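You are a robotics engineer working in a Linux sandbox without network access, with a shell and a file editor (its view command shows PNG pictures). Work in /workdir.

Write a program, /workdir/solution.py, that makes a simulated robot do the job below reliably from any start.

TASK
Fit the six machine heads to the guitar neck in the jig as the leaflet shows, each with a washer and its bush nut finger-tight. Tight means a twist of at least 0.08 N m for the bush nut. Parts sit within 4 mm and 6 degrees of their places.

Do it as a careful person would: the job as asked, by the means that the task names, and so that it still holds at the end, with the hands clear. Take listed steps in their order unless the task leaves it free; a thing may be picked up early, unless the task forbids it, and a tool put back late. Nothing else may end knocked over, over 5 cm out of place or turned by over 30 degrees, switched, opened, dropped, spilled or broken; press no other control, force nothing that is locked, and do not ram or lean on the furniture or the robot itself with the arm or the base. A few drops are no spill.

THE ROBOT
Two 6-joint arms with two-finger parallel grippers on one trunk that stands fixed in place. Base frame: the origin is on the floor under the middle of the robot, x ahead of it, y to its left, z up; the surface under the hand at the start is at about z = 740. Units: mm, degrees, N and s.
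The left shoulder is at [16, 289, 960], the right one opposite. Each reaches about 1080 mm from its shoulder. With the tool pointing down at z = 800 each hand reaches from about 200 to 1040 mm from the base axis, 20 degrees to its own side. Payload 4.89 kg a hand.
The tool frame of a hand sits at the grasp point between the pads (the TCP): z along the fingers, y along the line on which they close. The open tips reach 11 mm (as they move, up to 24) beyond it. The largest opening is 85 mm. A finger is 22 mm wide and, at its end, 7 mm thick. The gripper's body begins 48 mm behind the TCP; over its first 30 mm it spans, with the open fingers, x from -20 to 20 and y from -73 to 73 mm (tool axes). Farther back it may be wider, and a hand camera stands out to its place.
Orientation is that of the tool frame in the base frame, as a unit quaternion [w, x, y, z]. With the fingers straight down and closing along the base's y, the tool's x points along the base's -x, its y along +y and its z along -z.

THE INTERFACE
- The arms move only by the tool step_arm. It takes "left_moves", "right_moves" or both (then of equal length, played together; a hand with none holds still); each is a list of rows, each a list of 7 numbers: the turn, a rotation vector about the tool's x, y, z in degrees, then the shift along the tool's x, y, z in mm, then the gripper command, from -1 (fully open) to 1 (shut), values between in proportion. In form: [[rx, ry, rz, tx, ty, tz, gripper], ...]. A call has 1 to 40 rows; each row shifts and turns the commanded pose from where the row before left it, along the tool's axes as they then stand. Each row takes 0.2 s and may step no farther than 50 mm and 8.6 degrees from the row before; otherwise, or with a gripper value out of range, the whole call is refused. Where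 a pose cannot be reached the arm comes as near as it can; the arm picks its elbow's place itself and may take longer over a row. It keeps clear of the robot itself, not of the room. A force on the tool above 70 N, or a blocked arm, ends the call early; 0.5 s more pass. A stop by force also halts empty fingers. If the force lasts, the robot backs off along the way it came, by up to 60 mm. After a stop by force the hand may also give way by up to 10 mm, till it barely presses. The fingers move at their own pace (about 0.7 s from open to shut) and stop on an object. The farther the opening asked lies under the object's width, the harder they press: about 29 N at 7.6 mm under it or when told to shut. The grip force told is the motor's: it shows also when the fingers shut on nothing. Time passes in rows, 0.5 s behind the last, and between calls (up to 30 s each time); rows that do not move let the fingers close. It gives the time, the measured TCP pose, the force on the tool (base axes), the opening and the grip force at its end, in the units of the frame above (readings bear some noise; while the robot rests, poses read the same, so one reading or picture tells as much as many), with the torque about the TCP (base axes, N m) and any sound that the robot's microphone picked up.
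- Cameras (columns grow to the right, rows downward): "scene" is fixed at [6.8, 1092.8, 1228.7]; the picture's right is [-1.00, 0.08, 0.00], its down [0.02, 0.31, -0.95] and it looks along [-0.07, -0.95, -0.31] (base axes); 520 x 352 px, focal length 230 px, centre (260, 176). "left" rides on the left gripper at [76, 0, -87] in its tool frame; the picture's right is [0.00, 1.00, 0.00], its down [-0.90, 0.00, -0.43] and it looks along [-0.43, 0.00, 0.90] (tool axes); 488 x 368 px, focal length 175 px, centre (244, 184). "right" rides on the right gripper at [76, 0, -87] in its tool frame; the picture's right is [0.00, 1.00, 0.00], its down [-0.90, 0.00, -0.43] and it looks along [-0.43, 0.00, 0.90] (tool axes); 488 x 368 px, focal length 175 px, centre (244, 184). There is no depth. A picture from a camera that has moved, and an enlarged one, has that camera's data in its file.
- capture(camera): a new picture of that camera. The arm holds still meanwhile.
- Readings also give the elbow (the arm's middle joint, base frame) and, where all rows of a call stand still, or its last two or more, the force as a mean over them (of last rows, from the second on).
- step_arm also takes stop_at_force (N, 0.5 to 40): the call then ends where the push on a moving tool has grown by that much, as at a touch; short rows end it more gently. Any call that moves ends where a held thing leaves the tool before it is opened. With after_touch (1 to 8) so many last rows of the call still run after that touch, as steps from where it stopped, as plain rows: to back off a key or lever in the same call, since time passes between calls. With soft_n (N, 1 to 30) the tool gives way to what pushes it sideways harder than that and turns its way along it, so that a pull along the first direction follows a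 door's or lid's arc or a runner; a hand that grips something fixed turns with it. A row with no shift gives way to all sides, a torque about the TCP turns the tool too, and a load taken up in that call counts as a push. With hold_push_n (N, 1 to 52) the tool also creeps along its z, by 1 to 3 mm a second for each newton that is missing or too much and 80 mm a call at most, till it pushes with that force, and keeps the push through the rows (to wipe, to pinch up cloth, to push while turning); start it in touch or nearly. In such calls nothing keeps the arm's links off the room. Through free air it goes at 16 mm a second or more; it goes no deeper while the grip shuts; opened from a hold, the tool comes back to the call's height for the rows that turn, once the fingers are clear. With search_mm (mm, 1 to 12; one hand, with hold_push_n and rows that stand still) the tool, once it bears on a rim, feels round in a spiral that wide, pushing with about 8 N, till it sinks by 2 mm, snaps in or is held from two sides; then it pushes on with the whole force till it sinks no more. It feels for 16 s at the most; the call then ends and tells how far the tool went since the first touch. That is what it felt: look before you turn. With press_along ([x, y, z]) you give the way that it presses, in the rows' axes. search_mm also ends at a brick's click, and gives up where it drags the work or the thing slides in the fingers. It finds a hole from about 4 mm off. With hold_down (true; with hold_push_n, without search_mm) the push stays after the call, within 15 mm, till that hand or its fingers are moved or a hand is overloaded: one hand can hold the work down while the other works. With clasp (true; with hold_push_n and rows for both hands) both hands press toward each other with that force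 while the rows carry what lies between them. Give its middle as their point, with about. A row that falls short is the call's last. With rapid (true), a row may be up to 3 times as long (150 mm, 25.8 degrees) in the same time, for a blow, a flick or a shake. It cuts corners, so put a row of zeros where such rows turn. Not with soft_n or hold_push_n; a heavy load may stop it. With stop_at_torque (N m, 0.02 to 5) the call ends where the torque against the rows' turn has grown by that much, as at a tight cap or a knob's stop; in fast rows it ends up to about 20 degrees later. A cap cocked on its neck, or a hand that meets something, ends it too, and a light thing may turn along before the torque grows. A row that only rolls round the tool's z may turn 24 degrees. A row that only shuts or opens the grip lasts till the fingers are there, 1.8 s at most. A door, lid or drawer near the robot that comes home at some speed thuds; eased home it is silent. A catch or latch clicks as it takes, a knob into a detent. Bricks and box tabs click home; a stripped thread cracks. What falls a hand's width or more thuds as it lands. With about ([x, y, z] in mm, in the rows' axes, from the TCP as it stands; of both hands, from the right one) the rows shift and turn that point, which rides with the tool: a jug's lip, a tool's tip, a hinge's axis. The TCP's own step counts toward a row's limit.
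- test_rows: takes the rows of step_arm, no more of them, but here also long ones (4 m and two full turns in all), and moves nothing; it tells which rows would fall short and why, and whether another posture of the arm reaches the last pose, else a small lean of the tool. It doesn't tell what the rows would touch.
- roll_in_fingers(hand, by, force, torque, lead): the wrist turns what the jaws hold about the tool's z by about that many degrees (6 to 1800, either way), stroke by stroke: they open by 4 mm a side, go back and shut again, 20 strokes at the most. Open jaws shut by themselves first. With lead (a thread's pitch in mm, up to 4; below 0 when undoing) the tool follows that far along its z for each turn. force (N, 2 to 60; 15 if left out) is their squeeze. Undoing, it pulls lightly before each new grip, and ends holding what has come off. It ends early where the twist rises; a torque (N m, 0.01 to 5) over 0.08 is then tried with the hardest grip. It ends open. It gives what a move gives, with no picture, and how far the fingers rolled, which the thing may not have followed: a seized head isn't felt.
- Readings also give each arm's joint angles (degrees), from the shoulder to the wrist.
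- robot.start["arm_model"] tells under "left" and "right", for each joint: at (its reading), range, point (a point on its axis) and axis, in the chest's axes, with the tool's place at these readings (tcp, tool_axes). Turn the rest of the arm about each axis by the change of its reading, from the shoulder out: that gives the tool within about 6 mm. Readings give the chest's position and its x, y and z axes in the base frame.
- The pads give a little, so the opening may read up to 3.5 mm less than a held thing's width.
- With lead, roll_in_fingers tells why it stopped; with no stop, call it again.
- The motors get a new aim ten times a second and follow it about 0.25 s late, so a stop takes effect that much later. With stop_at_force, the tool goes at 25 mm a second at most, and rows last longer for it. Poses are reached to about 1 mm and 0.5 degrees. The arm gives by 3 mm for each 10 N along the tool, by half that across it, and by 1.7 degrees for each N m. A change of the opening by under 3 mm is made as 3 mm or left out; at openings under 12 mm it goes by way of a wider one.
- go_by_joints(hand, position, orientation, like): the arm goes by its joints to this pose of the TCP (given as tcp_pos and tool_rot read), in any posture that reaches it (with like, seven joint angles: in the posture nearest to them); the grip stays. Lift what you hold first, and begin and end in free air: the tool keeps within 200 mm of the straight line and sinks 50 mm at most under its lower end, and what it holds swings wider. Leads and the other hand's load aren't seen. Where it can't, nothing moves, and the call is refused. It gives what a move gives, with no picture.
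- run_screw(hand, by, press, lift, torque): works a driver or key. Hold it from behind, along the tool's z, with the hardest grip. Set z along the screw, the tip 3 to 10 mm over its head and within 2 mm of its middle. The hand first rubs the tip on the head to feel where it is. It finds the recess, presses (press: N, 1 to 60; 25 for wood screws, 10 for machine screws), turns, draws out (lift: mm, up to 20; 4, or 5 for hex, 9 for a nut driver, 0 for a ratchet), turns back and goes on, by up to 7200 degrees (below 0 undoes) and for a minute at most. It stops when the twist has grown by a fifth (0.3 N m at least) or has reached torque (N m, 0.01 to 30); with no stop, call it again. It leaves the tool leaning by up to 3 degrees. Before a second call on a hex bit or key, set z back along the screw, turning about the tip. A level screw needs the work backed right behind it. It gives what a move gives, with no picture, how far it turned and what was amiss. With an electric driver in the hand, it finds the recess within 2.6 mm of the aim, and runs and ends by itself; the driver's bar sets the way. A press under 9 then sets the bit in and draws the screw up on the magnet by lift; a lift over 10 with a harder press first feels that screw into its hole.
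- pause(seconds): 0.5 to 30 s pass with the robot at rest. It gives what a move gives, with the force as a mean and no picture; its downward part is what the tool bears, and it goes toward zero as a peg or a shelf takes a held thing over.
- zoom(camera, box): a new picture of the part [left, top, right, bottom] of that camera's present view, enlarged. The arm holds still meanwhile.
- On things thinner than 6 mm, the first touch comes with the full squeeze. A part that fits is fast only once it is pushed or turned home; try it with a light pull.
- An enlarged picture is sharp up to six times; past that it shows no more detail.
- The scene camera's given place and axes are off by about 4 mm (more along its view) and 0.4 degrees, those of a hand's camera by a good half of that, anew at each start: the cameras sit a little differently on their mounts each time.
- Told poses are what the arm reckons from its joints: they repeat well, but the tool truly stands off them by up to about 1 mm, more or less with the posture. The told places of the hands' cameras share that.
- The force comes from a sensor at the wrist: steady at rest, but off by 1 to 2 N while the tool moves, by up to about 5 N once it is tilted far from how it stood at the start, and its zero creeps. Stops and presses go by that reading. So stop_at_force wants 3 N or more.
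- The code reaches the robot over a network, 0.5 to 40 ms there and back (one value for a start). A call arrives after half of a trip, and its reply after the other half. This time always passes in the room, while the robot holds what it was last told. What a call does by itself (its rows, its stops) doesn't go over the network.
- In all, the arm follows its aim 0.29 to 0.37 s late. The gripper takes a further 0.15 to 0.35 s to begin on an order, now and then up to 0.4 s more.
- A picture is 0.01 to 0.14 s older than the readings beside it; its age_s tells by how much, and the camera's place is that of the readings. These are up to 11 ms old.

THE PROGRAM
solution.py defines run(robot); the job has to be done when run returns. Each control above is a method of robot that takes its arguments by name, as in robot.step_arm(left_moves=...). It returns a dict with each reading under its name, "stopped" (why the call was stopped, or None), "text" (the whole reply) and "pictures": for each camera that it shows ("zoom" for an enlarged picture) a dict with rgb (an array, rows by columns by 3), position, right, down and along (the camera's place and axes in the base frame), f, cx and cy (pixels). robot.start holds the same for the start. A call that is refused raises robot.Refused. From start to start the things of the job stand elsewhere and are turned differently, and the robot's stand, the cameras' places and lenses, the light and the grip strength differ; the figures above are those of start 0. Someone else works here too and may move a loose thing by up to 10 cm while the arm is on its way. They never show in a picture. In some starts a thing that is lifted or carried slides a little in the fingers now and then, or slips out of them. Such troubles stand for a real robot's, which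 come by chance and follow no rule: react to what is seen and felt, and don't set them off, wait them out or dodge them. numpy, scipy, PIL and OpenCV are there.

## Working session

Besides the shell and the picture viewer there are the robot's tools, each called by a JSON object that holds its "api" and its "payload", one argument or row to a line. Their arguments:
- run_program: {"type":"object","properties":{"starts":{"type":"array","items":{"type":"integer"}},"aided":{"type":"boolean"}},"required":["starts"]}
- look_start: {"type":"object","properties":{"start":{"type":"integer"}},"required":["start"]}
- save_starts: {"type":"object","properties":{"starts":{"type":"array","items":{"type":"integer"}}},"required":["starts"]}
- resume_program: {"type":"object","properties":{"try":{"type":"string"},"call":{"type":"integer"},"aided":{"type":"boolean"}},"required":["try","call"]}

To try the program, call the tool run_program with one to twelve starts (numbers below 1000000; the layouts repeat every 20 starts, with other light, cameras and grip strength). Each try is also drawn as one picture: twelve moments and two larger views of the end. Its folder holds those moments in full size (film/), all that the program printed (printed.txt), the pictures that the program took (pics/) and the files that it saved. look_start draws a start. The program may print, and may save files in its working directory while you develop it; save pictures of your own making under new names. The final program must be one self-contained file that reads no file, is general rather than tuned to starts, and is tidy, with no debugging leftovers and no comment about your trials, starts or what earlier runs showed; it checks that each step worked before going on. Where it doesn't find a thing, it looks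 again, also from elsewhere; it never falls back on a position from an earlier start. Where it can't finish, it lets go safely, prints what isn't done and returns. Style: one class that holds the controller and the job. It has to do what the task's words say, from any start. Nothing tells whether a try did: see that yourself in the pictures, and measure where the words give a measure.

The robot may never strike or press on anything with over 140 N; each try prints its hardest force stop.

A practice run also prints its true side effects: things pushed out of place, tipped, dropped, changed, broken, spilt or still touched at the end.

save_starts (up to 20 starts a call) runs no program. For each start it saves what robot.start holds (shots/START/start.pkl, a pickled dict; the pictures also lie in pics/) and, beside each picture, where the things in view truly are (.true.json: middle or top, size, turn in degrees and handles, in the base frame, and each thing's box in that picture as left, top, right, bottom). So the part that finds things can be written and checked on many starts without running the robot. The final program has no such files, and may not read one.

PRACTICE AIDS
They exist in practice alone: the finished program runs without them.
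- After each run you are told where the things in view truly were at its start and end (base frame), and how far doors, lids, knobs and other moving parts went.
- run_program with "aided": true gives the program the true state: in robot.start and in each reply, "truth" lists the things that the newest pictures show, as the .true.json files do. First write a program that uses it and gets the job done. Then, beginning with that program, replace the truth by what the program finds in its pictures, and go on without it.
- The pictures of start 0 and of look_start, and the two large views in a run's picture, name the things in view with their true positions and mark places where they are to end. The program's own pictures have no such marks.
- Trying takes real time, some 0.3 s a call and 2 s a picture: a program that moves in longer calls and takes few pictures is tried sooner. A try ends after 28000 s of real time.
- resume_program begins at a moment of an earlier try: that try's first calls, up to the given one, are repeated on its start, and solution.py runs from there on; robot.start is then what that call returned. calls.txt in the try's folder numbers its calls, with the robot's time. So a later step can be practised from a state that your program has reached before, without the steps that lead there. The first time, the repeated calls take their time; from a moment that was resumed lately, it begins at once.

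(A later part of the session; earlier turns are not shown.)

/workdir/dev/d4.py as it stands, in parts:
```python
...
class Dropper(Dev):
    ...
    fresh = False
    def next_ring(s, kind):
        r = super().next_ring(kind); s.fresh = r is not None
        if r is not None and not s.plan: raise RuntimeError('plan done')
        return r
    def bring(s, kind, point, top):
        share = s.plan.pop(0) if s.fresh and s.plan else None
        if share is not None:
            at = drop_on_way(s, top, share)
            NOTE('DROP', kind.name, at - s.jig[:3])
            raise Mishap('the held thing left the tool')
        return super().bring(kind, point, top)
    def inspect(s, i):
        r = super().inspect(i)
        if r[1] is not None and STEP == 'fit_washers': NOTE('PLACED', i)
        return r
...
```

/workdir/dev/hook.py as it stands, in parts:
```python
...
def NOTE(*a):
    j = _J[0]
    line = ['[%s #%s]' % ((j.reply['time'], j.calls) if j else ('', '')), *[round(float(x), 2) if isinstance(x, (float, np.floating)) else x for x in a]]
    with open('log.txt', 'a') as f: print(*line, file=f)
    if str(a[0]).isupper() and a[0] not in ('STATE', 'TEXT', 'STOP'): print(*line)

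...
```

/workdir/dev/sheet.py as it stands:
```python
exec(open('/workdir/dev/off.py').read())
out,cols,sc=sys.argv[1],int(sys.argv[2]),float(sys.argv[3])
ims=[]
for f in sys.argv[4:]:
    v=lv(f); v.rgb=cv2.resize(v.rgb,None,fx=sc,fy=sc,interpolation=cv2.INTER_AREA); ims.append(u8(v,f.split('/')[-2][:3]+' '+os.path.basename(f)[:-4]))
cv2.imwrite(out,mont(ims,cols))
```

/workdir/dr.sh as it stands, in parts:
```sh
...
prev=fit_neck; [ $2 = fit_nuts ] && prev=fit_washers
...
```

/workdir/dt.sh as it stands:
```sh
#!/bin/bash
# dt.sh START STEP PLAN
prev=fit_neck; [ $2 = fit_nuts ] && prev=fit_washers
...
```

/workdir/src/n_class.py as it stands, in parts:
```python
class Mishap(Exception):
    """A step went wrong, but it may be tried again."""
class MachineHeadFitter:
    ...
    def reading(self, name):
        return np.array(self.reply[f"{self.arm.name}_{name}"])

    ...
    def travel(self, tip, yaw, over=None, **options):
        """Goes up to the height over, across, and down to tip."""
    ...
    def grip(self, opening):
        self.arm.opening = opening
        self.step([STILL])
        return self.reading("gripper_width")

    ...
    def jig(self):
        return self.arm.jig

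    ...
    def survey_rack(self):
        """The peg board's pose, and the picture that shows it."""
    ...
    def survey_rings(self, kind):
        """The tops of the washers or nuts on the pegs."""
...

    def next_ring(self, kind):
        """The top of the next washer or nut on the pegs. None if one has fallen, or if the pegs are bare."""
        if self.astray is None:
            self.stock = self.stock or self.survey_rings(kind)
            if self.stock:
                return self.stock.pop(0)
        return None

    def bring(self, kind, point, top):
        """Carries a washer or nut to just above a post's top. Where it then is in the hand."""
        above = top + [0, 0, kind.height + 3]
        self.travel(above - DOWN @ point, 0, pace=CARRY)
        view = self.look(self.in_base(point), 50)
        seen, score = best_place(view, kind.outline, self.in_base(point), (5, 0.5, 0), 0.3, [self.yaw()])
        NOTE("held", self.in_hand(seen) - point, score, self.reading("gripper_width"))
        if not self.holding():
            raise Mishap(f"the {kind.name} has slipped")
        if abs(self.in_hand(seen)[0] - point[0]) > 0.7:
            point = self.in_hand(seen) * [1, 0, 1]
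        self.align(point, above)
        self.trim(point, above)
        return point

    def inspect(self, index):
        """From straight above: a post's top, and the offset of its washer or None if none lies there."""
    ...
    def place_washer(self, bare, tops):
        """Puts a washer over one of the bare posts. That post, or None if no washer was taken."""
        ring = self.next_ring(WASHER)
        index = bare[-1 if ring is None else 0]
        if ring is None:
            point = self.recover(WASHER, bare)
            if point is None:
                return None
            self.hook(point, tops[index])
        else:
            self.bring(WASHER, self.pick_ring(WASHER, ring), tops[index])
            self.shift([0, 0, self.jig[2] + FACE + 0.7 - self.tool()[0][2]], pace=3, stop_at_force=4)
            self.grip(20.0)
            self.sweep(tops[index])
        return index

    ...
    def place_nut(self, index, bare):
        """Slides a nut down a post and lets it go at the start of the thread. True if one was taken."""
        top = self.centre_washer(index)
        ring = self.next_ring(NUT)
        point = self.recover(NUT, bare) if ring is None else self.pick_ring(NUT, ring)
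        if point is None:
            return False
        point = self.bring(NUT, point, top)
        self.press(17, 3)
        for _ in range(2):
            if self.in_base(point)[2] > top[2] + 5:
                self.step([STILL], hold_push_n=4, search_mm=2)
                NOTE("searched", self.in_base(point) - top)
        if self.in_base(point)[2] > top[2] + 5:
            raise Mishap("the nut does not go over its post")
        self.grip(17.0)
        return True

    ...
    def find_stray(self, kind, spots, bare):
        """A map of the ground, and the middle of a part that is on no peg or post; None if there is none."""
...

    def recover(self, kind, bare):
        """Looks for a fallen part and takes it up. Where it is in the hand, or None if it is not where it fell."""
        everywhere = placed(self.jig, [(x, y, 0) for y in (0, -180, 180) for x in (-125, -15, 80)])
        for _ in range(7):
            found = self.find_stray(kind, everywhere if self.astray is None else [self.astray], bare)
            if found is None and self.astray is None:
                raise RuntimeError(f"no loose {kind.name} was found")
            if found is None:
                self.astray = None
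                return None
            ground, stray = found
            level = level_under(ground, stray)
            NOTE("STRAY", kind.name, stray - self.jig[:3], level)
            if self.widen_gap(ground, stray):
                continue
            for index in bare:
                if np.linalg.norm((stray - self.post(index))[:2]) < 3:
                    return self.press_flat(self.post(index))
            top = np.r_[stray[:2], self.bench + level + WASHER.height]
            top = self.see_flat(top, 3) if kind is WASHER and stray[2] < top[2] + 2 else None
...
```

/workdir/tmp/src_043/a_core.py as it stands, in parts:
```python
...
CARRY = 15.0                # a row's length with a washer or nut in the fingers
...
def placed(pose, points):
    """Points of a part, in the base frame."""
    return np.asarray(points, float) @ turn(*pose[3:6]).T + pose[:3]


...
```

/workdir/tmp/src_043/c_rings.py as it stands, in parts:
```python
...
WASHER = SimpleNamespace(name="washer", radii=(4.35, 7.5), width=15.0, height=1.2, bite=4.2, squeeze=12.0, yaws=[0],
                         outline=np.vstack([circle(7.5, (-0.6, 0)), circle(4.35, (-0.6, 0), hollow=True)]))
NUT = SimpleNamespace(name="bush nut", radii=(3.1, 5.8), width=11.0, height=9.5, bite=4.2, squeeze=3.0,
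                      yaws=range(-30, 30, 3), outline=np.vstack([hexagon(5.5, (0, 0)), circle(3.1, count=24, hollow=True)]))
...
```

{"api": "resume_program", "payload": {
  "try": "021_start11",
  "call": 173
}}

```text
start 11: the program ran to its end; ended at 324 s after 34 calls; force stops 0; side effects: none; picture: runs/052_start11/film.png
truly, at the start (base frame, mm): guitar neck middle [793.0, 51.0, 779.0], turned -85.0 degrees; machine head middle [469.0, -17.0, 759.0], turned 11.0 degrees; washer middle [518.0, 292.0, 757.0], turned -98.0 degrees; machine head middle [505.0, -93.0, 759.0], turned -139.0 degrees; washer middle [512.0, 251.0, 757.0], turned -98.0 degrees; machine head middle [477.0, -311.0, 759.0], turned 177.0 degrees; washer middle [506.0, 209.0, 757.0], turned -98.0 degrees; machine head middle [534.0, -12.0, 759.0], turned -70.0 degrees; washer middle [500.0, 168.0, 757.0], turned -98.0 degrees; machine head middle [532.0, -302.0, 759.0], turned 89.0 degrees; washer middle [494.0, 126.0, 757.0], turned -98.0 degrees; machine head middle [555.0, -203.0, 759.0], turned -143.0 degrees; washer middle [488.0, 84.0, 757.0], turned -98.0 degrees; bush nut middle [552.0, 288.0, 753.0], turned -98.0 degrees; bush nut middle [546.0, 246.0, 753.0], turned -98.0 degrees; bush nut middle [540.0, 204.0, 753.0], turned -98.0 degrees
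truly, at the end (base frame, mm): guitar neck middle [647.0, -30.0, 777.0], turned -90.0 degrees; machine head middle [686.0, 248.0, 771.0], turned -90.0 degrees; washer middle [518.0, 292.0, 757.0], turned -98.0 degrees; machine head middle [686.0, 162.0, 771.0], turned -91.0 degrees; washer middle [512.0, 251.0, 757.0], turned -98.0 degrees; machine head middle [608.0, 208.0, 771.0], turned 90.0 degrees; washer middle [506.0, 209.0, 757.0], turned -98.0 degrees; machine head middle [686.0, 205.0, 771.0], turned -91.0 degrees; washer middle [679.0, 171.0, 778.0], turned -62.0 degrees; machine head middle [608.0, 165.0, 771.0], turned 90.0 degrees; washer middle [672.0, 207.0, 778.0], turned -106.0 degrees; machine head middle [608.0, 251.0, 771.0], turned 90.0 degrees; washer middle [673.0, 250.0, 778.0], turned -98.0 degrees; bush nut middle [552.0, 288.0, 753.0], turned -98.0 degrees; bush nut middle [546.0, 246.0, 753.0], turned -98.0 degrees; bush nut middle [540.0, 204.0, 753.0], turned -98.0 degrees
truly, parts that move: white parts box lid flap turns from 90 (shut) to 0 (open) degrees: 0 at the start, 0 to 0 on the way, 0 at the end
[324.4 #161] ENDED plan done
```

```bash
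cd /workdir && cut -c1-250 runs/052_start11/log.txt | tail -22;  python3 dev/sheet.py tmp/s1.png 3 1 runs/052_start11/v1{29,31,33,35,37}*.pkl runs/052_start11/v1[45]*sight*; tail -40 runs/052_start11/calls.txt | head -12
```

```text
[285.7 #129] posts [array([-0.1 ,  0.45]), array([ 0.05, -0.1 ]), array([ 0.1 , -0.05]), array([0.45, 0.4 ]), array([0.65, 0.3 ]), array([ 0.65, -0.05])] [0.81 0.81 0.87 0.93 0.95 0.87]
[288.2 #131] rack [-127.    -20.17   -4.     -8.17   -0.      0.  ] 0.78
[295.1 #137] sighted [(0.56, array([-39.3,  -5.3,   3.5])), (0.53, array([-38.8,  38.8,   2.2])), (0.51, array([-38.8, -50.4,   2.2])), (0.46, array([-63.8, -37.5,   3.8]))]
[303.9 #143] close [(0.41, array([-43. ,   6.6,   7. ])), (0.38, array([-39.5,  -4.5,   4.2])), (0.37, array([-45.7,  14. ,   4. ]))]
[310.8 #149] close [(0.37, array([-59. ,  -5.9,  31.5])), (0.31, array([-58.8, -18.5,  30.8])), (0.29, array([-83.1,  12.8,  32.5]))]
[313.9 #151] inspect 2 [2.4 2.4] 0.16
[315.9 #153] inspect 5 [-2.32 -1.2 ] 0.22
[317.9 #155] inspect 4 [-2.48 -1.12] 0.24
[319.9 #157] inspect 3 [-1.5  2.1] 0.22
[321.9 #159] posts [array([-0.3 ,  0.25]), array([-0.1, -0.1]), array([-0.15, -0.15]), array([0.3 , 0.25]), array([0.45, 0.2 ]), array([ 0.5 , -0.05])] [0.81 0.82 0.88 0.94 0.92 0.87]
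[324.4 #161] rack [-126.7   -20.33   -4.     -8.12   -0.      0.  ] 0.77
[324.4 #161] survey washer 3
[324.4 #161] ENDED plan done
168 275.5 s zoom
169 277.4 s step_arm
170 278.3 s step_arm
171 279.8 s step_arm
172 281.0 s step_arm
173 283.7 s step_arm
174 285.7 s step_arm
175 285.8 s zoom
176 288.2 s step_arm
177 288.3 s zoom
178 290.7 s step_arm
179 290.7 s zoom
```

View /workdir/tmp/s1.png

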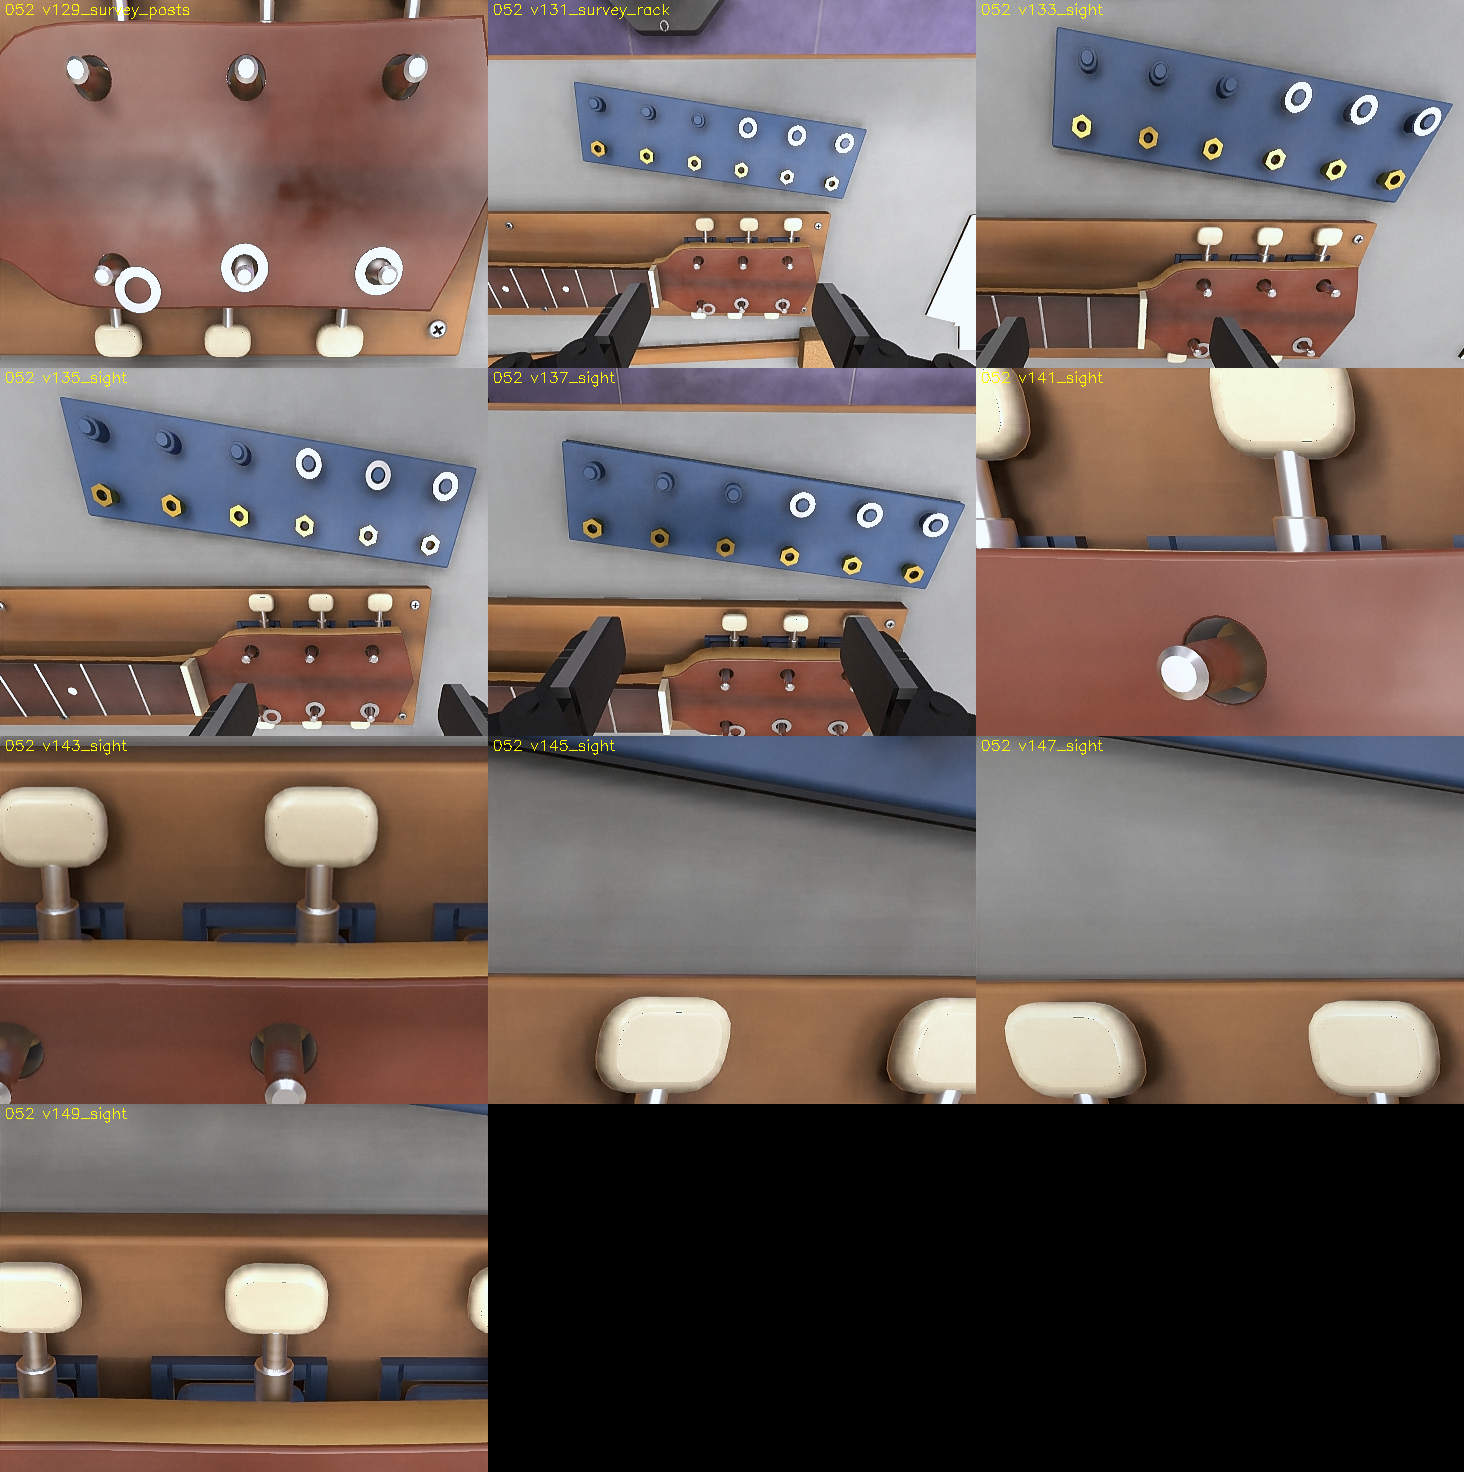

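```bash
cd /workdir && python3 - <<'EOF'
p='src/n_class.py'; s=open(p).read()
a=s.index('    def next_ring'); b=s.index('    def bring')
s=s[:a]+'''    def next_ring(self, kind, bare):
        """The top of the next washer or nut on the pegs, or None if a fallen one has to be fetched first."""
        self.stock = self.stock or self.survey_rings(kind)
        if self.stock and (self.astray is None or len(self.stock) >= len(bare)):
            return self.stock.pop(0)
        return None

'''+s[b:]
s=s.replace("self.next_ring(WASHER)","self.next_ring(WASHER, bare)").replace("self.next_ring(NUT)","self.next_ring(NUT, bare)")
a=s.index('    def recover'); b=s.index('            ground, stray = found')
s=s[:a]+'''    def recover(self, kind, bare):
        """Looks for a fallen part and takes it up. Where it is in the hand, or None if it was not taken."""
        everywhere = placed(self.jig, [(x, y, 0) for y in (0, -180, 180) for x in (-125, -15, 80)])
        for _ in range(7):
            last = everywhere[0] if self.astray is None else self.astray
            found = self.find_stray(kind, [last, *sorted(everywhere, key=lambda spot: np.linalg.norm(spot - last))], bare)
            if found is None and not self.stock:
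                raise RuntimeError(f"no loose {kind.name} was found")
            if found is None:
                self.astray = None
                return None
'''+s[b:]
open(p,'w').write(s)
for p in ('dev/d3.py','dev/d4.py'):
    s=open(p).read()
    s=s.replace("def next_ring(s, kind):\n        r = super().next_ring(kind)","def next_ring(s, kind, bare):\n        r = super().next_ring(kind, bare)")
    s=s.replace('''        if share is not None:
''','''        if isinstance(share, tuple):
            frame, x, y, level = share
            at = np.r_[placed(s.jig if frame == 'jig' else s.rack, (x, y, 0))[:2], s.bench + level + 3]
            s.travel(at, 0, pace=CARRY); s.grip(s.reading('gripper_width') + 5)
            NOTE('DROP', kind.name, at - s.jig[:3])
            raise Mishap('the held thing left the tool')
        if share is not None:
''')
    s=s.replace("    def inspect(s, i):","    def survey_rack(s):\n        r = super().survey_rack(); s.rack = r[0]; return r\n    def inspect(s, i):")
    open(p,'w').write(s)
EOF
./dt.sh 021_start12 fit_washers "[('rack',2,-20,8)]"
```

```text
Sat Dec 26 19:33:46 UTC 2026
[214.7 #128] STATE fit_neck
```

{"api": "resume_program", "payload": {
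  "try": "021_start12",
  "call": 128
}}

```text
start 12: the program crashed; ended at 842 s after 351 calls; force stops 2, the hardest at 70 N; side effects: none; picture: runs/053_start12/film.png
truly, at the start (base frame, mm): guitar neck middle [740.0, -253.0, 779.0], turned -91.0 degrees; machine head middle [480.0, -122.0, 759.0], turned 72.0 degrees; machine head middle [443.0, -196.0, 759.0], turned 94.0 degrees; washer middle [458.0, 107.0, 757.0], turned -98.0 degrees; machine head middle [488.0, -242.0, 759.0], turned 86.0 degrees; washer middle [453.0, 66.0, 757.0], turned -98.0 degrees; machine head middle [454.0, -303.0, 759.0], turned 101.0 degrees; washer middle [447.0, 24.0, 757.0], turned -98.0 degrees; machine head middle [453.0, -367.0, 759.0], turned -111.0 degrees; washer middle [442.0, -17.0, 757.0], turned -98.0 degrees; machine head middle [451.0, -464.0, 759.0], turned 150.0 degrees; washer middle [436.0, -59.0, 757.0], turned -98.0 degrees; bush nut middle [498.0, 145.0, 753.0], turned -98.0 degrees; bush nut middle [492.0, 103.0, 753.0], turned -98.0 degrees; bush nut middle [487.0, 61.0, 753.0], turned -98.0 degrees; bush nut middle [481.0, 20.0, 753.0], turned -98.0 degrees
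truly, at the end (base frame, mm): guitar neck middle [597.0, -180.0, 777.0], turned -90.0 degrees; machine head middle [636.0, 12.0, 771.0], turned -90.0 degrees; washer middle [464.0, 149.0, 757.0], turned -98.0 degrees; machine head middle [557.0, 101.0, 771.0], turned 90.0 degrees; washer middle [459.0, 107.0, 757.0], turned -98.0 degrees; machine head middle [557.0, 15.0, 771.0], turned 90.0 degrees; washer middle [451.0, 62.0, 755.0], turned -112.0 degrees; machine head middle [557.0, 58.0, 771.0], turned 90.0 degrees; washer middle [452.0, 24.0, 755.0], turned -101.0 degrees; machine head middle [636.0, 98.0, 771.0], turned -90.0 degrees; washer middle [442.0, -17.0, 757.0], turned -98.0 degrees; machine head middle [636.0, 55.0, 771.0], turned -89.0 degrees; washer middle [465.0, 39.0, 749.0], turned 117.0 degrees; bush nut middle [498.0, 145.0, 753.0], turned -98.0 degrees; bush nut middle [492.0, 103.0, 753.0], turned -98.0 degrees; bush nut middle [487.0, 61.0, 753.0], turned -98.0 degrees
truly, parts that move: white parts box right back ear turns from 90 (shut) to 0 (open) degrees: 0 at the start, 0 to 0 on the way, 0 at the end; white parts box right side turns from 90 (shut) to 0 (open) degrees: -0 at the start, -0 to -0 on the way, -0 at the end; white parts box lid flap turns from 90 (shut) to 0 (open) degrees: 0 at the start, 0 to 0 on the way, 0 at the end
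[237.7 #140] DROP washer [-130.73  -34.19   -1.  ]
[237.7 #140] MISHAP place_washer the held thing left the tool [-130.87  -34.47   -0.3 ] 20.1
[272.0 #169] STRAY washer [-130.87  -33.71   -2.5 ] 8.0
[331.4 #199] STRAY washer [-130.7   -33.73   -2.5 ] 8.0
[391.7 #231] STRAY washer [-130.81  -33.75   -2.5 ] 8.0
[451.5 #261] STRAY washer [-131.01  -33.9    -2.5 ] 8.0
[511.7 #293] STRAY washer [-130.7  -33.6   -2.5] 8.0
[572.6 #326] STRAY washer [-130.47  -33.68   -2.5 ] 8.0
[632.8 #357] STRAY washer [-130.59  -33.64   -2.5 ] 8.0
[672.8 #375] MISHAP place_washer the fallen washer could not be taken up [-115.3    92.47   64.5 ] 0.0
[706.6 #404] STRAY washer [-132.28  -26.26    0.75] 8.0
[737.1 #425] STRAY washer [-132.1   -18.36   -2.75] 8.0
[797.1 #458] STRAY washer [-131.27  -18.04   -2.5 ] 8.0
call limit
```

```bash
cd /workdir; ls; ls runs | tail -20; wc -l src/*.py dev/*.py; cat mk.sh dt.sh dr.sh
```

```text
dev
dr.sh
dt.sh
mk.sh
pics
runs
shots
solution.py
src
start0
tmp
034_start12
035_start8
036_start14
037_start14
038_start13
039_start13
040_start13
041_start13
042_start14
043_start14
044_start12
045_start12
046_start12
047_start13
048_start13
049_start13
050_start12
051_start11
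052_start11
053_start12
   204 src/a_core.py
    58 src/b_heads.py
    59 src/c_rings.py
    37 src/d_neck.py
    64 src/e_strays.py
   141 src/f_ground.py
  1050 src/n_class.py
    45 dev/d1.py
    57 dev/d2.py
    52 dev/d3.py
    63 dev/d4.py
    20 dev/drop.py
    19 dev/e1.py
    32 dev/e2.py
    42 dev/e3.py
    14 dev/e4.py
     2 dev/full.py
    43 dev/hook.py
    65 dev/lib.py
     6 dev/m1.py
    20 dev/m2.py
    25 dev/m3.py
    43 dev/m4.py
    28 dev/m5.py
    16 dev/m6.py
    22 dev/m7.py
    23 dev/m7a.py
    13 dev/m8.py
    13 dev/m9.py
    22 dev/off.py
    31 dev/p1.py
    51 dev/p2.py
    34 dev/p3.py
    29 dev/p4.py
    19 dev/plib.py
    11 dev/q1.py
     6 dev/sheet.py
     9 dev/truth.py
    54 dev/vis.py
    43 dev/w1.py
    27 dev/w2.py
    61 dev/w3.py
   107 dev/w4.py
    67 dev/w5.py
    34 dev/wlib.py
  2881 total
#!/bin/bash
cd /workdir; cat src/[a-x]_*.py dev/hook.py dev/truth.py $1 > solution.py; python3 -c "import ast;ast.parse(open('solution.py').read())"; date
#!/bin/bash
# dt.sh START STEP PLAN
prev=fit_neck; [ $2 = fit_nuts ] && prev=fit_washers
(echo; echo "LIMIT=${LIMIT:-350}; STATE='/workdir/runs/$1/state_$prev.pkl'; PLAN=$3; STEP='$2'"; cat dev/d3.py) > tmp/main.py; ./mk.sh tmp/main.py; grep "STATE $prev" runs/$1/log.txt
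#!/bin/bash
# dr.sh START STEP PLAN AT BARE ROUNDS  (resume in the middle of a drop test)
prev=fit_neck; [ $2 = fit_nuts ] && prev=fit_washers
(echo; echo "LIMIT=${LIMIT:-350}; STATE='/workdir/runs/$1/state_$prev.pkl'; PLAN=$3; STEP='$2'; AT=$4; BARE=$5; ROUNDS=$6"; cat dev/d4.py) > tmp/main.py; ./mk.sh tmp/main.py
```

```bash
cd /workdir; cat src/n_class.py | sed -n 1,420p
```

```text
class Mishap(Exception):
    """A step went wrong, but it may be tried again."""


class MachineHeadFitter:
    """One hand works at a time, whichever reaches better, while the other waits to its side."""

    def __init__(self, robot):
        self.robot = robot
        self.reply = robot.start
        self.left, self.right = (
            SimpleNamespace(name=name, side=side, axis=np.array([60.0, 420.0 * side]), opening=OPENING,
                            f=robot.start["pictures"][name]["f"],
                            size=np.array(robot.start["pictures"][name]["rgb"].shape[1::-1], float),
                            mount=np.zeros(6), balance=np.ones(3), jig=None)
            for name, side in (("left", 1), ("right", -1)))
        self.arm = self.right
        self.loose_heads = []
        self.stock = []         # the washers or nuts that were last seen on the pegs
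        self.astray = None      # where one that has left its peg was last known to be

    # Moving. Places are those of the fingertips; yaw 0 has the camera on the robot's side.

    def reading(self, name):
        return np.array(self.reply[f"{self.arm.name}_{name}"])

    def tool(self):
        axes = Rotation.from_quat(np.roll(self.reading("tool_rot"), -1)).as_matrix()
        return self.reading("tcp_pos") + TIP * axes[:, 2], axes

    def yaw(self):
        axes = self.tool()[1]
        return float(np.degrees(np.arctan2(-axes[0, 1], axes[1, 1])))

    def in_hand(self, point):
        tip, axes = self.tool()
        return axes.T @ (point[:3] - tip)

    def in_base(self, point):
        tip, axes = self.tool()
        return tip + axes @ point

    @staticmethod
    def distance(arm, point):
        return np.linalg.norm(point[:2] - arm.axis)

    def heading(self, tip):
        """The yaw at which the wrist is in the middle of its range."""
        x, y = tip[:2] - self.arm.axis
        return np.degrees(np.arctan2(y, x) + self.arm.side * np.arcsin(min(1.0, 127 / np.hypot(x, y))))

    def step(self, rows, **options):
        """Plays rows of [turn, shift] with the present opening. False if a stop that was asked for ended them."""
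        grip = 1 - 2 * self.arm.opening / OPENING
        for i in range(0, len(rows), 40):
            moves = [[*map(float, row), grip] for row in rows[i:i + 40]]
            self.reply = self.robot.step_arm(**{self.arm.name + "_moves": moves}, **options)
            stopped = self.reply["stopped"]
            if stopped and (not options or "left the tool" in stopped):
                raise Mishap(stopped)
            if stopped:
                return False
        return True

    def rows_through(self, poses):
        """Rows that pass through poses (tip, axes). The robot rounds each to 0.1, so the rest is carried on."""
        tip, axes = self.tool()
        tcp, rows = tip - TIP * axes[:, 2], []
        for next_tip, next_axes in poses:
            row = np.r_[Rotation.from_matrix(axes.T @ next_axes).as_rotvec(degrees=True),
                        axes.T @ (next_tip - TIP * next_axes[:, 2] - tcp)].round(1)
            tcp, axes = tcp + axes @ row[3:], axes @ Rotation.from_rotvec(row[:3], degrees=True).as_matrix()
            rows.append(row)
        return rows

    def move(self, *stations, pace=40.0, rest=2, **options):
        """Goes through stations (tip, yaw) with the fingers straight down."""
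        tip = self.tool()[0]
        yaw = self.heading(tip) + wrap(self.yaw() - self.heading(tip))
        poses = []
        for goal, goal_yaw in stations:
            goal = np.asarray(goal, float)
            goal_yaw = self.heading(goal) + wrap(goal_yaw - self.heading(goal))
            count = int(np.ceil(max(np.linalg.norm(goal - tip) / pace, abs(goal_yaw - yaw) / (pace / 5), 1e-3)))
            shares = (np.r_[np.arange(count) + 0.5, count] / count) if count > 1 else [1.0]
            poses += [(tip + share * (goal - tip), turn(yaw + share * (goal_yaw - yaw)) @ DOWN) for share in shares]
            tip, yaw = goal, goal_yaw
        return self.step(self.rows_through(poses) + [STILL] * rest, **options)

    def travel(self, tip, yaw, over=None, **options):
        """Goes up to the height over, across, and down to tip."""
        if self.tool()[1][2, 2] > -0.995:
            self.straighten()
        here, over = self.tool()[0], over or self.clear
        stations = [(np.r_[here[:2], over], self.yaw())] if here[2] < over - 2 else []
        if tip[2] < over - 2:
            stations.append((np.r_[tip[:2], over], yaw))
        return self.move(*stations, (tip, yaw), **options)

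    def shift(self, by, swing=0.0, pace=20.0, rest=0, **options):
        """A straight move, given in the base frame, and a turn about the upright."""
        tip, axes = self.tool()
        count = max(1, int(np.ceil(max(np.linalg.norm(by) / pace, abs(swing) / 6))))
        shares = np.arange(1, count + 1) / count
        poses = [(tip + np.multiply(by, share), turn(swing * share) @ axes) for share in shares]
        return self.step(self.rows_through(poses) + [STILL] * rest, **options)

    def poise(self, point, goal, axes, pace=15.0, **options):
        """Turns the hand to any axes, while a point that rides with it goes straight to goal."""
        start, first = self.in_base(point), self.tool()[1]
        swing = Rotation.from_matrix(axes @ first.T).as_rotvec(degrees=True)
        count = int(max(np.linalg.norm(goal - start) / pace, np.linalg.norm(swing) / 6)) + 1
        poses = []
        for share in np.arange(1, count + 1) / count:
            between = Rotation.from_rotvec(share * swing, degrees=True).as_matrix() @ first
            poses.append((start + share * (goal - start) - between @ point, between))
        return self.step(self.rows_through(poses) + [STILL], **options)

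    def straighten(self):
        """Lifts the fingers clear and points them down."""
        self.shift([0, 0, max(0.0, BENCH + 85 - self.tool()[0][2])])
        tip, axes = self.tool()
        if axes[2, 2] > -0.995:
            self.poise(np.zeros(3), tip, Rotation.align_vectors([[0, 0, -1]], [axes[:, 2]])[0].as_matrix() @ axes)

    def align(self, point, goal, within=0.6, tries=3):
        """Nudges the hand, which moves by whole millimetres, until a point that rides with it is at goal."""
        for _ in range(tries):
            miss = goal - self.in_base(point)
            if np.abs(miss[:2]).max() < within and abs(miss[2]) < max(within, 0.7):
                return
            self.shift(miss.round())

    def trim(self, point, goal):
        """Takes up what is left under a millimetre by leaning the hand in steps of half a degree."""
        for _ in range(2):
            miss = self.in_hand(goal) - point
            lean = np.clip(np.round(2 * np.degrees([-miss[1], miss[0]]) / (TIP + point[2])) / 2, -2, 2)
            if np.abs(miss[:2]).max() < 0.2:
                return
            self.step([[*lean, 0, 0, 0, 0]])

    def press(self, depth, force, pace=1.5):
        """Goes down until the push has grown by force. True if it did so within depth."""
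        return not self.shift([0, 0, -depth], pace=pace, stop_at_force=force)

    def grip(self, opening):
        self.arm.opening = opening
        self.step([STILL])
        return self.reading("gripper_width")

    def holding(self):
        return self.reading("gripper_force") > 5 and self.reading("gripper_width") > 0.6

    def let_go(self):
        """Sets down whatever the hand holds, and lifts the hand clear."""
        if self.holding():
            try:
                if self.tool()[1][2, 2] < -0.9:
                    self.press(max(1.0, self.tool()[0][2] - BENCH), 4, pace=3)
            except Mishap:
                pass
            self.grip(min(OPENING, self.reading("gripper_width") + 10))
        self.straighten()

    def attempt(self, action, *arguments):
        """The action's result, or None, with the hand empty and clear, after a mishap."""
        try:
            return action(*arguments)
        except Mishap as mishap:
            NOTE("MISHAP", action.__name__, mishap, self.tool()[0] - self.jig[:3], self.reading("gripper_width"))
            self.stock = []
            if self.astray is not None and "left the tool" in str(mishap):
                self.astray = self.tool()[0]
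            self.let_go()
            return None

    def park(self):
        self.travel(np.array([430.0, 520.0 * self.arm.side, 990.0]), 0, BENCH + 120, rest=0)

    def use(self, arm):
        if arm is not self.arm:
            self.park()
            self.arm = arm

    # Seeing.

    def view_of(self, picture):
        u, _, vt = np.linalg.svd(np.column_stack([picture[name] for name in ("right", "down", "along")]))
        axes = u @ vt
        view = SimpleNamespace(rgb=(picture["rgb"] * self.arm.balance).astype(np.float32), f=picture["f"],
                               centre=np.array([picture["cx"], picture["cy"]]) - 0.5, told_axes=axes,
                               told_place=self.reading("tcp_pos") + axes @ CAMERA_AXES.T @ CAMERA_PLACE)
        return remounted(view, self.arm.mount)

    def look(self, point=None, span=None):
        """A picture from the hand's camera, enlarged to about span mm round point if that is given."""
        arm = self.arm
        if point is None:
            return self.view_of(self.robot.capture(camera=arm.name)["pictures"][arm.name])
        q = (self.in_hand(point) + [0, 0, TIP] - CAMERA_PLACE) @ CAMERA_AXES - arm.mount[:3]
        half = arm.size / 2 * np.clip(span * arm.f / q[2] / arm.size[0], 1 / 6, 1)
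        middle = np.clip(arm.f * q[:2] / q[2] + arm.size / 2, half, arm.size - half)
        box = [int(round(a)) for a in (*(middle - half), *(middle + half))]
        return self.view_of(self.robot.zoom(camera=arm.name, box=box)["pictures"]["zoom"])

    def hover(self, point, height, yaw, ahead):
        """Brings the camera over point, or so far behind it, with the fingertips at height."""
        tip = np.r_[point[:2], height] + turn(yaw) @ [CAMERA_PLACE[0] - ahead, 0, 0]
        limit = REACH - max(0.0, height - 850) / 4
        tip[:2] = self.arm.axis + (tip[:2] - self.arm.axis) * min(1.0, limit / self.distance(self.arm, tip))
        self.travel(tip, yaw, rest=3)

    def look_down(self, point, height, span, yaw=0.0, ahead=0.0):
        self.hover(point, height, yaw, ahead)
        return self.look(point, span)

    # Step 1 of the leaflet: the jig. Each hand finds it in its own reckoning.

    @property
    def jig(self):
        return self.arm.jig

    @property
    def bench(self):
        return self.jig[2] - JIG_HEIGHT

    @property
    def clear(self):
        """A height at which empty fingertips pass over everything in the work area."""
        return self.jig[2] + 52

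    def find_jig(self):
        """Finds the nests from high up and takes the bench's grey as the camera's neutral."""
        for spot in ((640, 40), (560, 200), (620, -200)):
            self.move(((*spot, 1010), 0))
            view = self.look()
            blue, cells = plan(view, blueness(view.rgb), (spot[0] - 20, spot[1], BENCH + JIG_HEIGHT), (220, 350), 2.0)
            score, jig = best_matches(blue, cells, nests_pattern, (65, 80), range(-20, 21, 5))[0]
            NOTE("jig", score, jig)
            if score > 0.48:
                bench = plan(view, view.rgb, placed(jig, (-115, -250, -JIG_HEIGHT)), (45, 200), 3.0)[0]
                grey = np.nanmedian(bench.reshape(-1, 3), axis=0)
                self.arm.balance = grey.mean() / grey
                self.arm.jig = fit(view, blueness(view.rgb), NESTS, jig, (4, 3, 2), FLAT)[0]
                return
        raise RuntimeError("the jig was not found")

    def trace_nests(self, view):
        blue = blueness(cv2.GaussianBlur(view.rgb, (0, 0), 0.6))
        flat, cells = plan(view, blue, self.jig[:3] + [0, 0, 2], (75, 90), 1.0)
        guess = best_matches(flat, cells, nests_pattern, (60, 75), [self.jig[3]])[0][1]
        pose, met = fit(view, blue, NESTS, guess, (4, 4, 3, 2, 1), (0, 0, 0, 0, 3, 3))
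        return trace(view, blue, NESTS, pose, 0.8), met

    def calibrate(self):
        """Feels the jig's height, then gets the camera's mount and the jig's pose from several sides."""
        heading = self.heading(self.jig)
        self.arm.opening = 14.0
        self.travel(placed(self.jig, (0, -130, 10)), heading - 90 * self.arm.side)
        if not self.press(20, 4):
            raise RuntimeError("the jig's top was not felt")
        self.jig[2] = self.tool()[0][2]
        self.arm.opening = OPENING
        shots = []
        for swing, ahead, aside, height in ((-90, 40, 35, 52), (-90, 10, -45, 62), (0, 30, 0, 52),
                                            (90, 40, -45, 52), (90, 10, 35, 62)):
            yaw = heading + swing * self.arm.side
            spot = self.jig[:3] + turn(heading) @ [aside, 0, 0]
            self.hover(spot, self.jig[2] + height, yaw, ahead)
            view = self.look(self.jig, 185)
            edges, met = self.trace_nests(view)
            if met > 0.6:
                shots.append((view, edges))
        if len(shots) < 4:
            raise RuntimeError("the nests were not seen well enough")

        def residual(x):
            return np.concatenate([gaps(remounted(view, x[:6]), edges, x[6:]) for view, edges in shots])

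        x = solve(residual, np.r_[np.zeros(6), self.jig], [0.2] * 3 + [3] * 3 + list(FLAT), (30, 10, 3, 1, 0.5, 0.4))
        NOTE("mount", x, np.median(np.abs(residual(x))))
        if np.median(np.abs(residual(x))) > 0.4:
            raise RuntimeError("the views of the nests disagree")
        self.arm.mount, self.arm.jig = x[:6], x[6:]

    def set_up(self):
        for arm in (self.left, self.right):
            self.use(arm)
            self.find_jig()
            self.calibrate()

    # Step 2: the machine heads.

    def nest(self, index):
        """A head's pose in its nest: the key points outward."""
        return np.r_[placed(self.jig, GRID[index]), self.jig[3] + (180 if GRID[index, 0] > 0 else 0), 0, 0]

    def survey_heads(self, wanted):
        """Looks along the bench until so many loose heads are seen."""
        self.use(self.right)
        self.arm.opening = OPENING
        for x, y in ((-130, -260), (-130, -520), (-90, 120), (40, -260)):
            spot = placed(self.jig, (x, y, -JIG_HEIGHT))
            view = self.look_down(spot, spot[2] + 150, 520)
            for head in heads_in(view, spot, (190, 270), 24):
                in_nests = np.all(np.abs(head[:2] - self.jig[:2]) < (45, 65))
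                if not in_nests and all(np.linalg.norm(head[:2] - other[:2]) > 20 for other in self.loose_heads):
                    self.loose_heads.append(head)
            if len(self.loose_heads) >= wanted:
                return

    def grasp_twist(self, *poses):
        """The least turn of a head in the hand that keeps the wrist in range at these poses."""
        return min(range(-45, 46, 3), key=lambda twist: abs(twist) + 100 * sum(
            max(0, abs(wrap(pose[3] - twist - self.heading(pose))) - WRIST) for pose in poses))

    def pick_head(self, head, nest):
        """Takes a head by its post, key toward the camera. Its pose as gripped, or None."""
        self.arm.opening = 24.0
        for _ in range(3):
            yaw = head[3] - self.grasp_twist(head, nest)
            self.travel(head[:3] + [0, 0, HEAD_HEIGHT + 14], yaw)
            view = self.look(placed(head, KEY / 2), 105)
            seen = heads_in(view, placed(head, KEY * [1, 1, 0]), (35, 35), 2)
            if not seen:
                return None
            nearest = min(seen, key=lambda pose: np.linalg.norm(pose[:2] - head[:2]))
            before, head = head, fit_key(view, nearest, (1.0, 0.8), FLAT)[0]
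            if np.linalg.norm(head[:2] - before[:2]) < 6 and abs(wrap(head[3] - before[3])) < 10:
                break
        else:
            return None
        above = self.tool()[0][2]
        self.move((np.r_[head[:2], above - 8], yaw), (head[:3] + [0, 0, 18], yaw), pace=12, rest=0)
        self.align(np.zeros(3), head[:3] + [0, 0, 18], within=0.9)
        width = self.grip(0.0)
        if not 2.0 < width < 7.5:
            self.grip(24.0)
            return None
        tip, axes = self.tool()
        head[:3] -= axes[:, 1] * (axes[:, 1] @ (head[:3] - tip))
        return head

    def seat_head(self, head, nest):
        """Carries the gripped head to its nest and sets it in. True if it then stands there."""
        foot, twist = self.in_hand(head), wrap(head[3] - self.yaw())
        self.travel(nest[:3] + [0, 0, foot[2] + 7], nest[3] - twist, self.jig[2] + HEAD_HEIGHT + 8 + foot[2])
        guess = np.r_[self.in_base(foot), self.yaw() + twist, 0, 0]
        view = self.look(placed(guess, KEY / 2 + [0, 0, 6]), 75)
        head, met = fit_key(view, guess, (3, 1.5, 0.8), FLAT)
        NOTE("in hand", head - guess, met)
        foot = self.in_hand(head) * [1, 0, 1]
        key = placed(head, KEY) - self.in_base(foot)
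        twist = wrap(np.degrees(np.arctan2(key[1], key[0]) - np.arctan2(KEY[1], KEY[0])) - self.yaw())
        aim = placed(nest, (-0.4, 0, 4))
        self.move((aim - self.in_base(foot) + self.tool()[0], nest[3] - twist), rest=0)
        self.align(foot, aim)
        self.step([STILL] * 4, hold_push_n=5)
        if self.in_base(foot)[2] > nest[2] + 0.7:
            self.step([[0, 0, 0, x, y, 0] for x, y in ((1, 0), (0, 1), (0, -1), (0, -1), (0, 1), (-1, 0))], hold_push_n=5)
        self.grip(20.0)
        self.shift([0, 0, self.clear - self.tool()[0][2]], rest=2)
        view = self.look(placed(nest, KEY / 2 + [0, 0, 6]), 90)
        seen, met = fit_key(view, nest, (3, 1.5, 0.8), FLAT)
        top = (post_top(view, nest[:3] + [0, 0, HEAD_HEIGHT], 6)[0] - nest[:3]) @ turn(nest[3])
        foot = (seen[:3] - nest[:3]) @ turn(nest[3])
        NOTE("check", foot, wrap(seen[3] - nest[3]), met, top)
        if met > 0.7 and all(-2.0 < at[0] < 0.8 and abs(at[1]) < 1.1 for at in (top, foot)):
            return True
        if met > 0.7:
            self.loose_heads.insert(0, seen)
        return False

    def fit_heads(self):
        empty = list(range(6))
        for _ in range(16):
            if not empty:
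                return
            if not self.loose_heads:
                self.survey_heads(len(empty))
                if not self.loose_heads:
                    break
            far = [i for i in empty if self.distance(self.right, self.nest(i)) > REACH]
            if far or any(self.distance(self.right, head) > REACH for head in self.loose_heads):
                self.use(self.left)
                self.loose_heads.sort(key=lambda pose: self.distance(self.left, pose))
            else:
                self.use(self.right)
            head = self.loose_heads.pop(0)
            index = min(far or empty, key=lambda i: (np.linalg.norm(self.nest(i)[:2] - head[:2]) > 20,
                                                     abs(wrap(self.nest(i)[3] - head[3]))))
            head = self.attempt(self.pick_head, head, self.nest(index))
            if head is not None and self.attempt(self.seat_head, head, self.nest(index)):
                empty.remove(index)
        if empty:
            raise RuntimeError(f"{len(empty)} machine heads are not in their nests")

    # Step 3: the neck.

    def find_neck(self):
        """The neck's pose from its frets and dots."""
        for x, y in ((130, -250), (60, -120), (130, -380)):
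            spot = placed(self.jig, (x, y, 38))
            view = self.look_down(spot, spot[2] + 140, 560, ahead=70)
            flat, cells = plan(view, np.log(view.rgb[..., 1] + 20), spot, (220, 300), 1.5)
            score, middle = best_matches(flat, cells, fingerboard_pattern, (60, 145), range(-16, 17))[0]
            NOTE("neck", score, middle)
            if score > 0.4:
                neck = np.r_[placed(middle, -BALANCE), middle[3:]]
                return fit_fingerboard(view, neck, (-400, -120), (3, 2, 1.5))[0]
        raise RuntimeError("the neck was not found")

    def see_fingerboard(self, neck):
        """The neck's pose from the stretch round the hand."""
        view = self.look(placed(neck, BALANCE - [0, 45, 0]), 190)
        seen, met = fit_fingerboard(view, neck, (BALANCE[1] - 100, BALANCE[1] + 20), (5, 3, 2, 1, 0.8))
        NOTE("fingerboard", (seen - self.jig).round(1), np.abs(seen - neck).max(), met)
```

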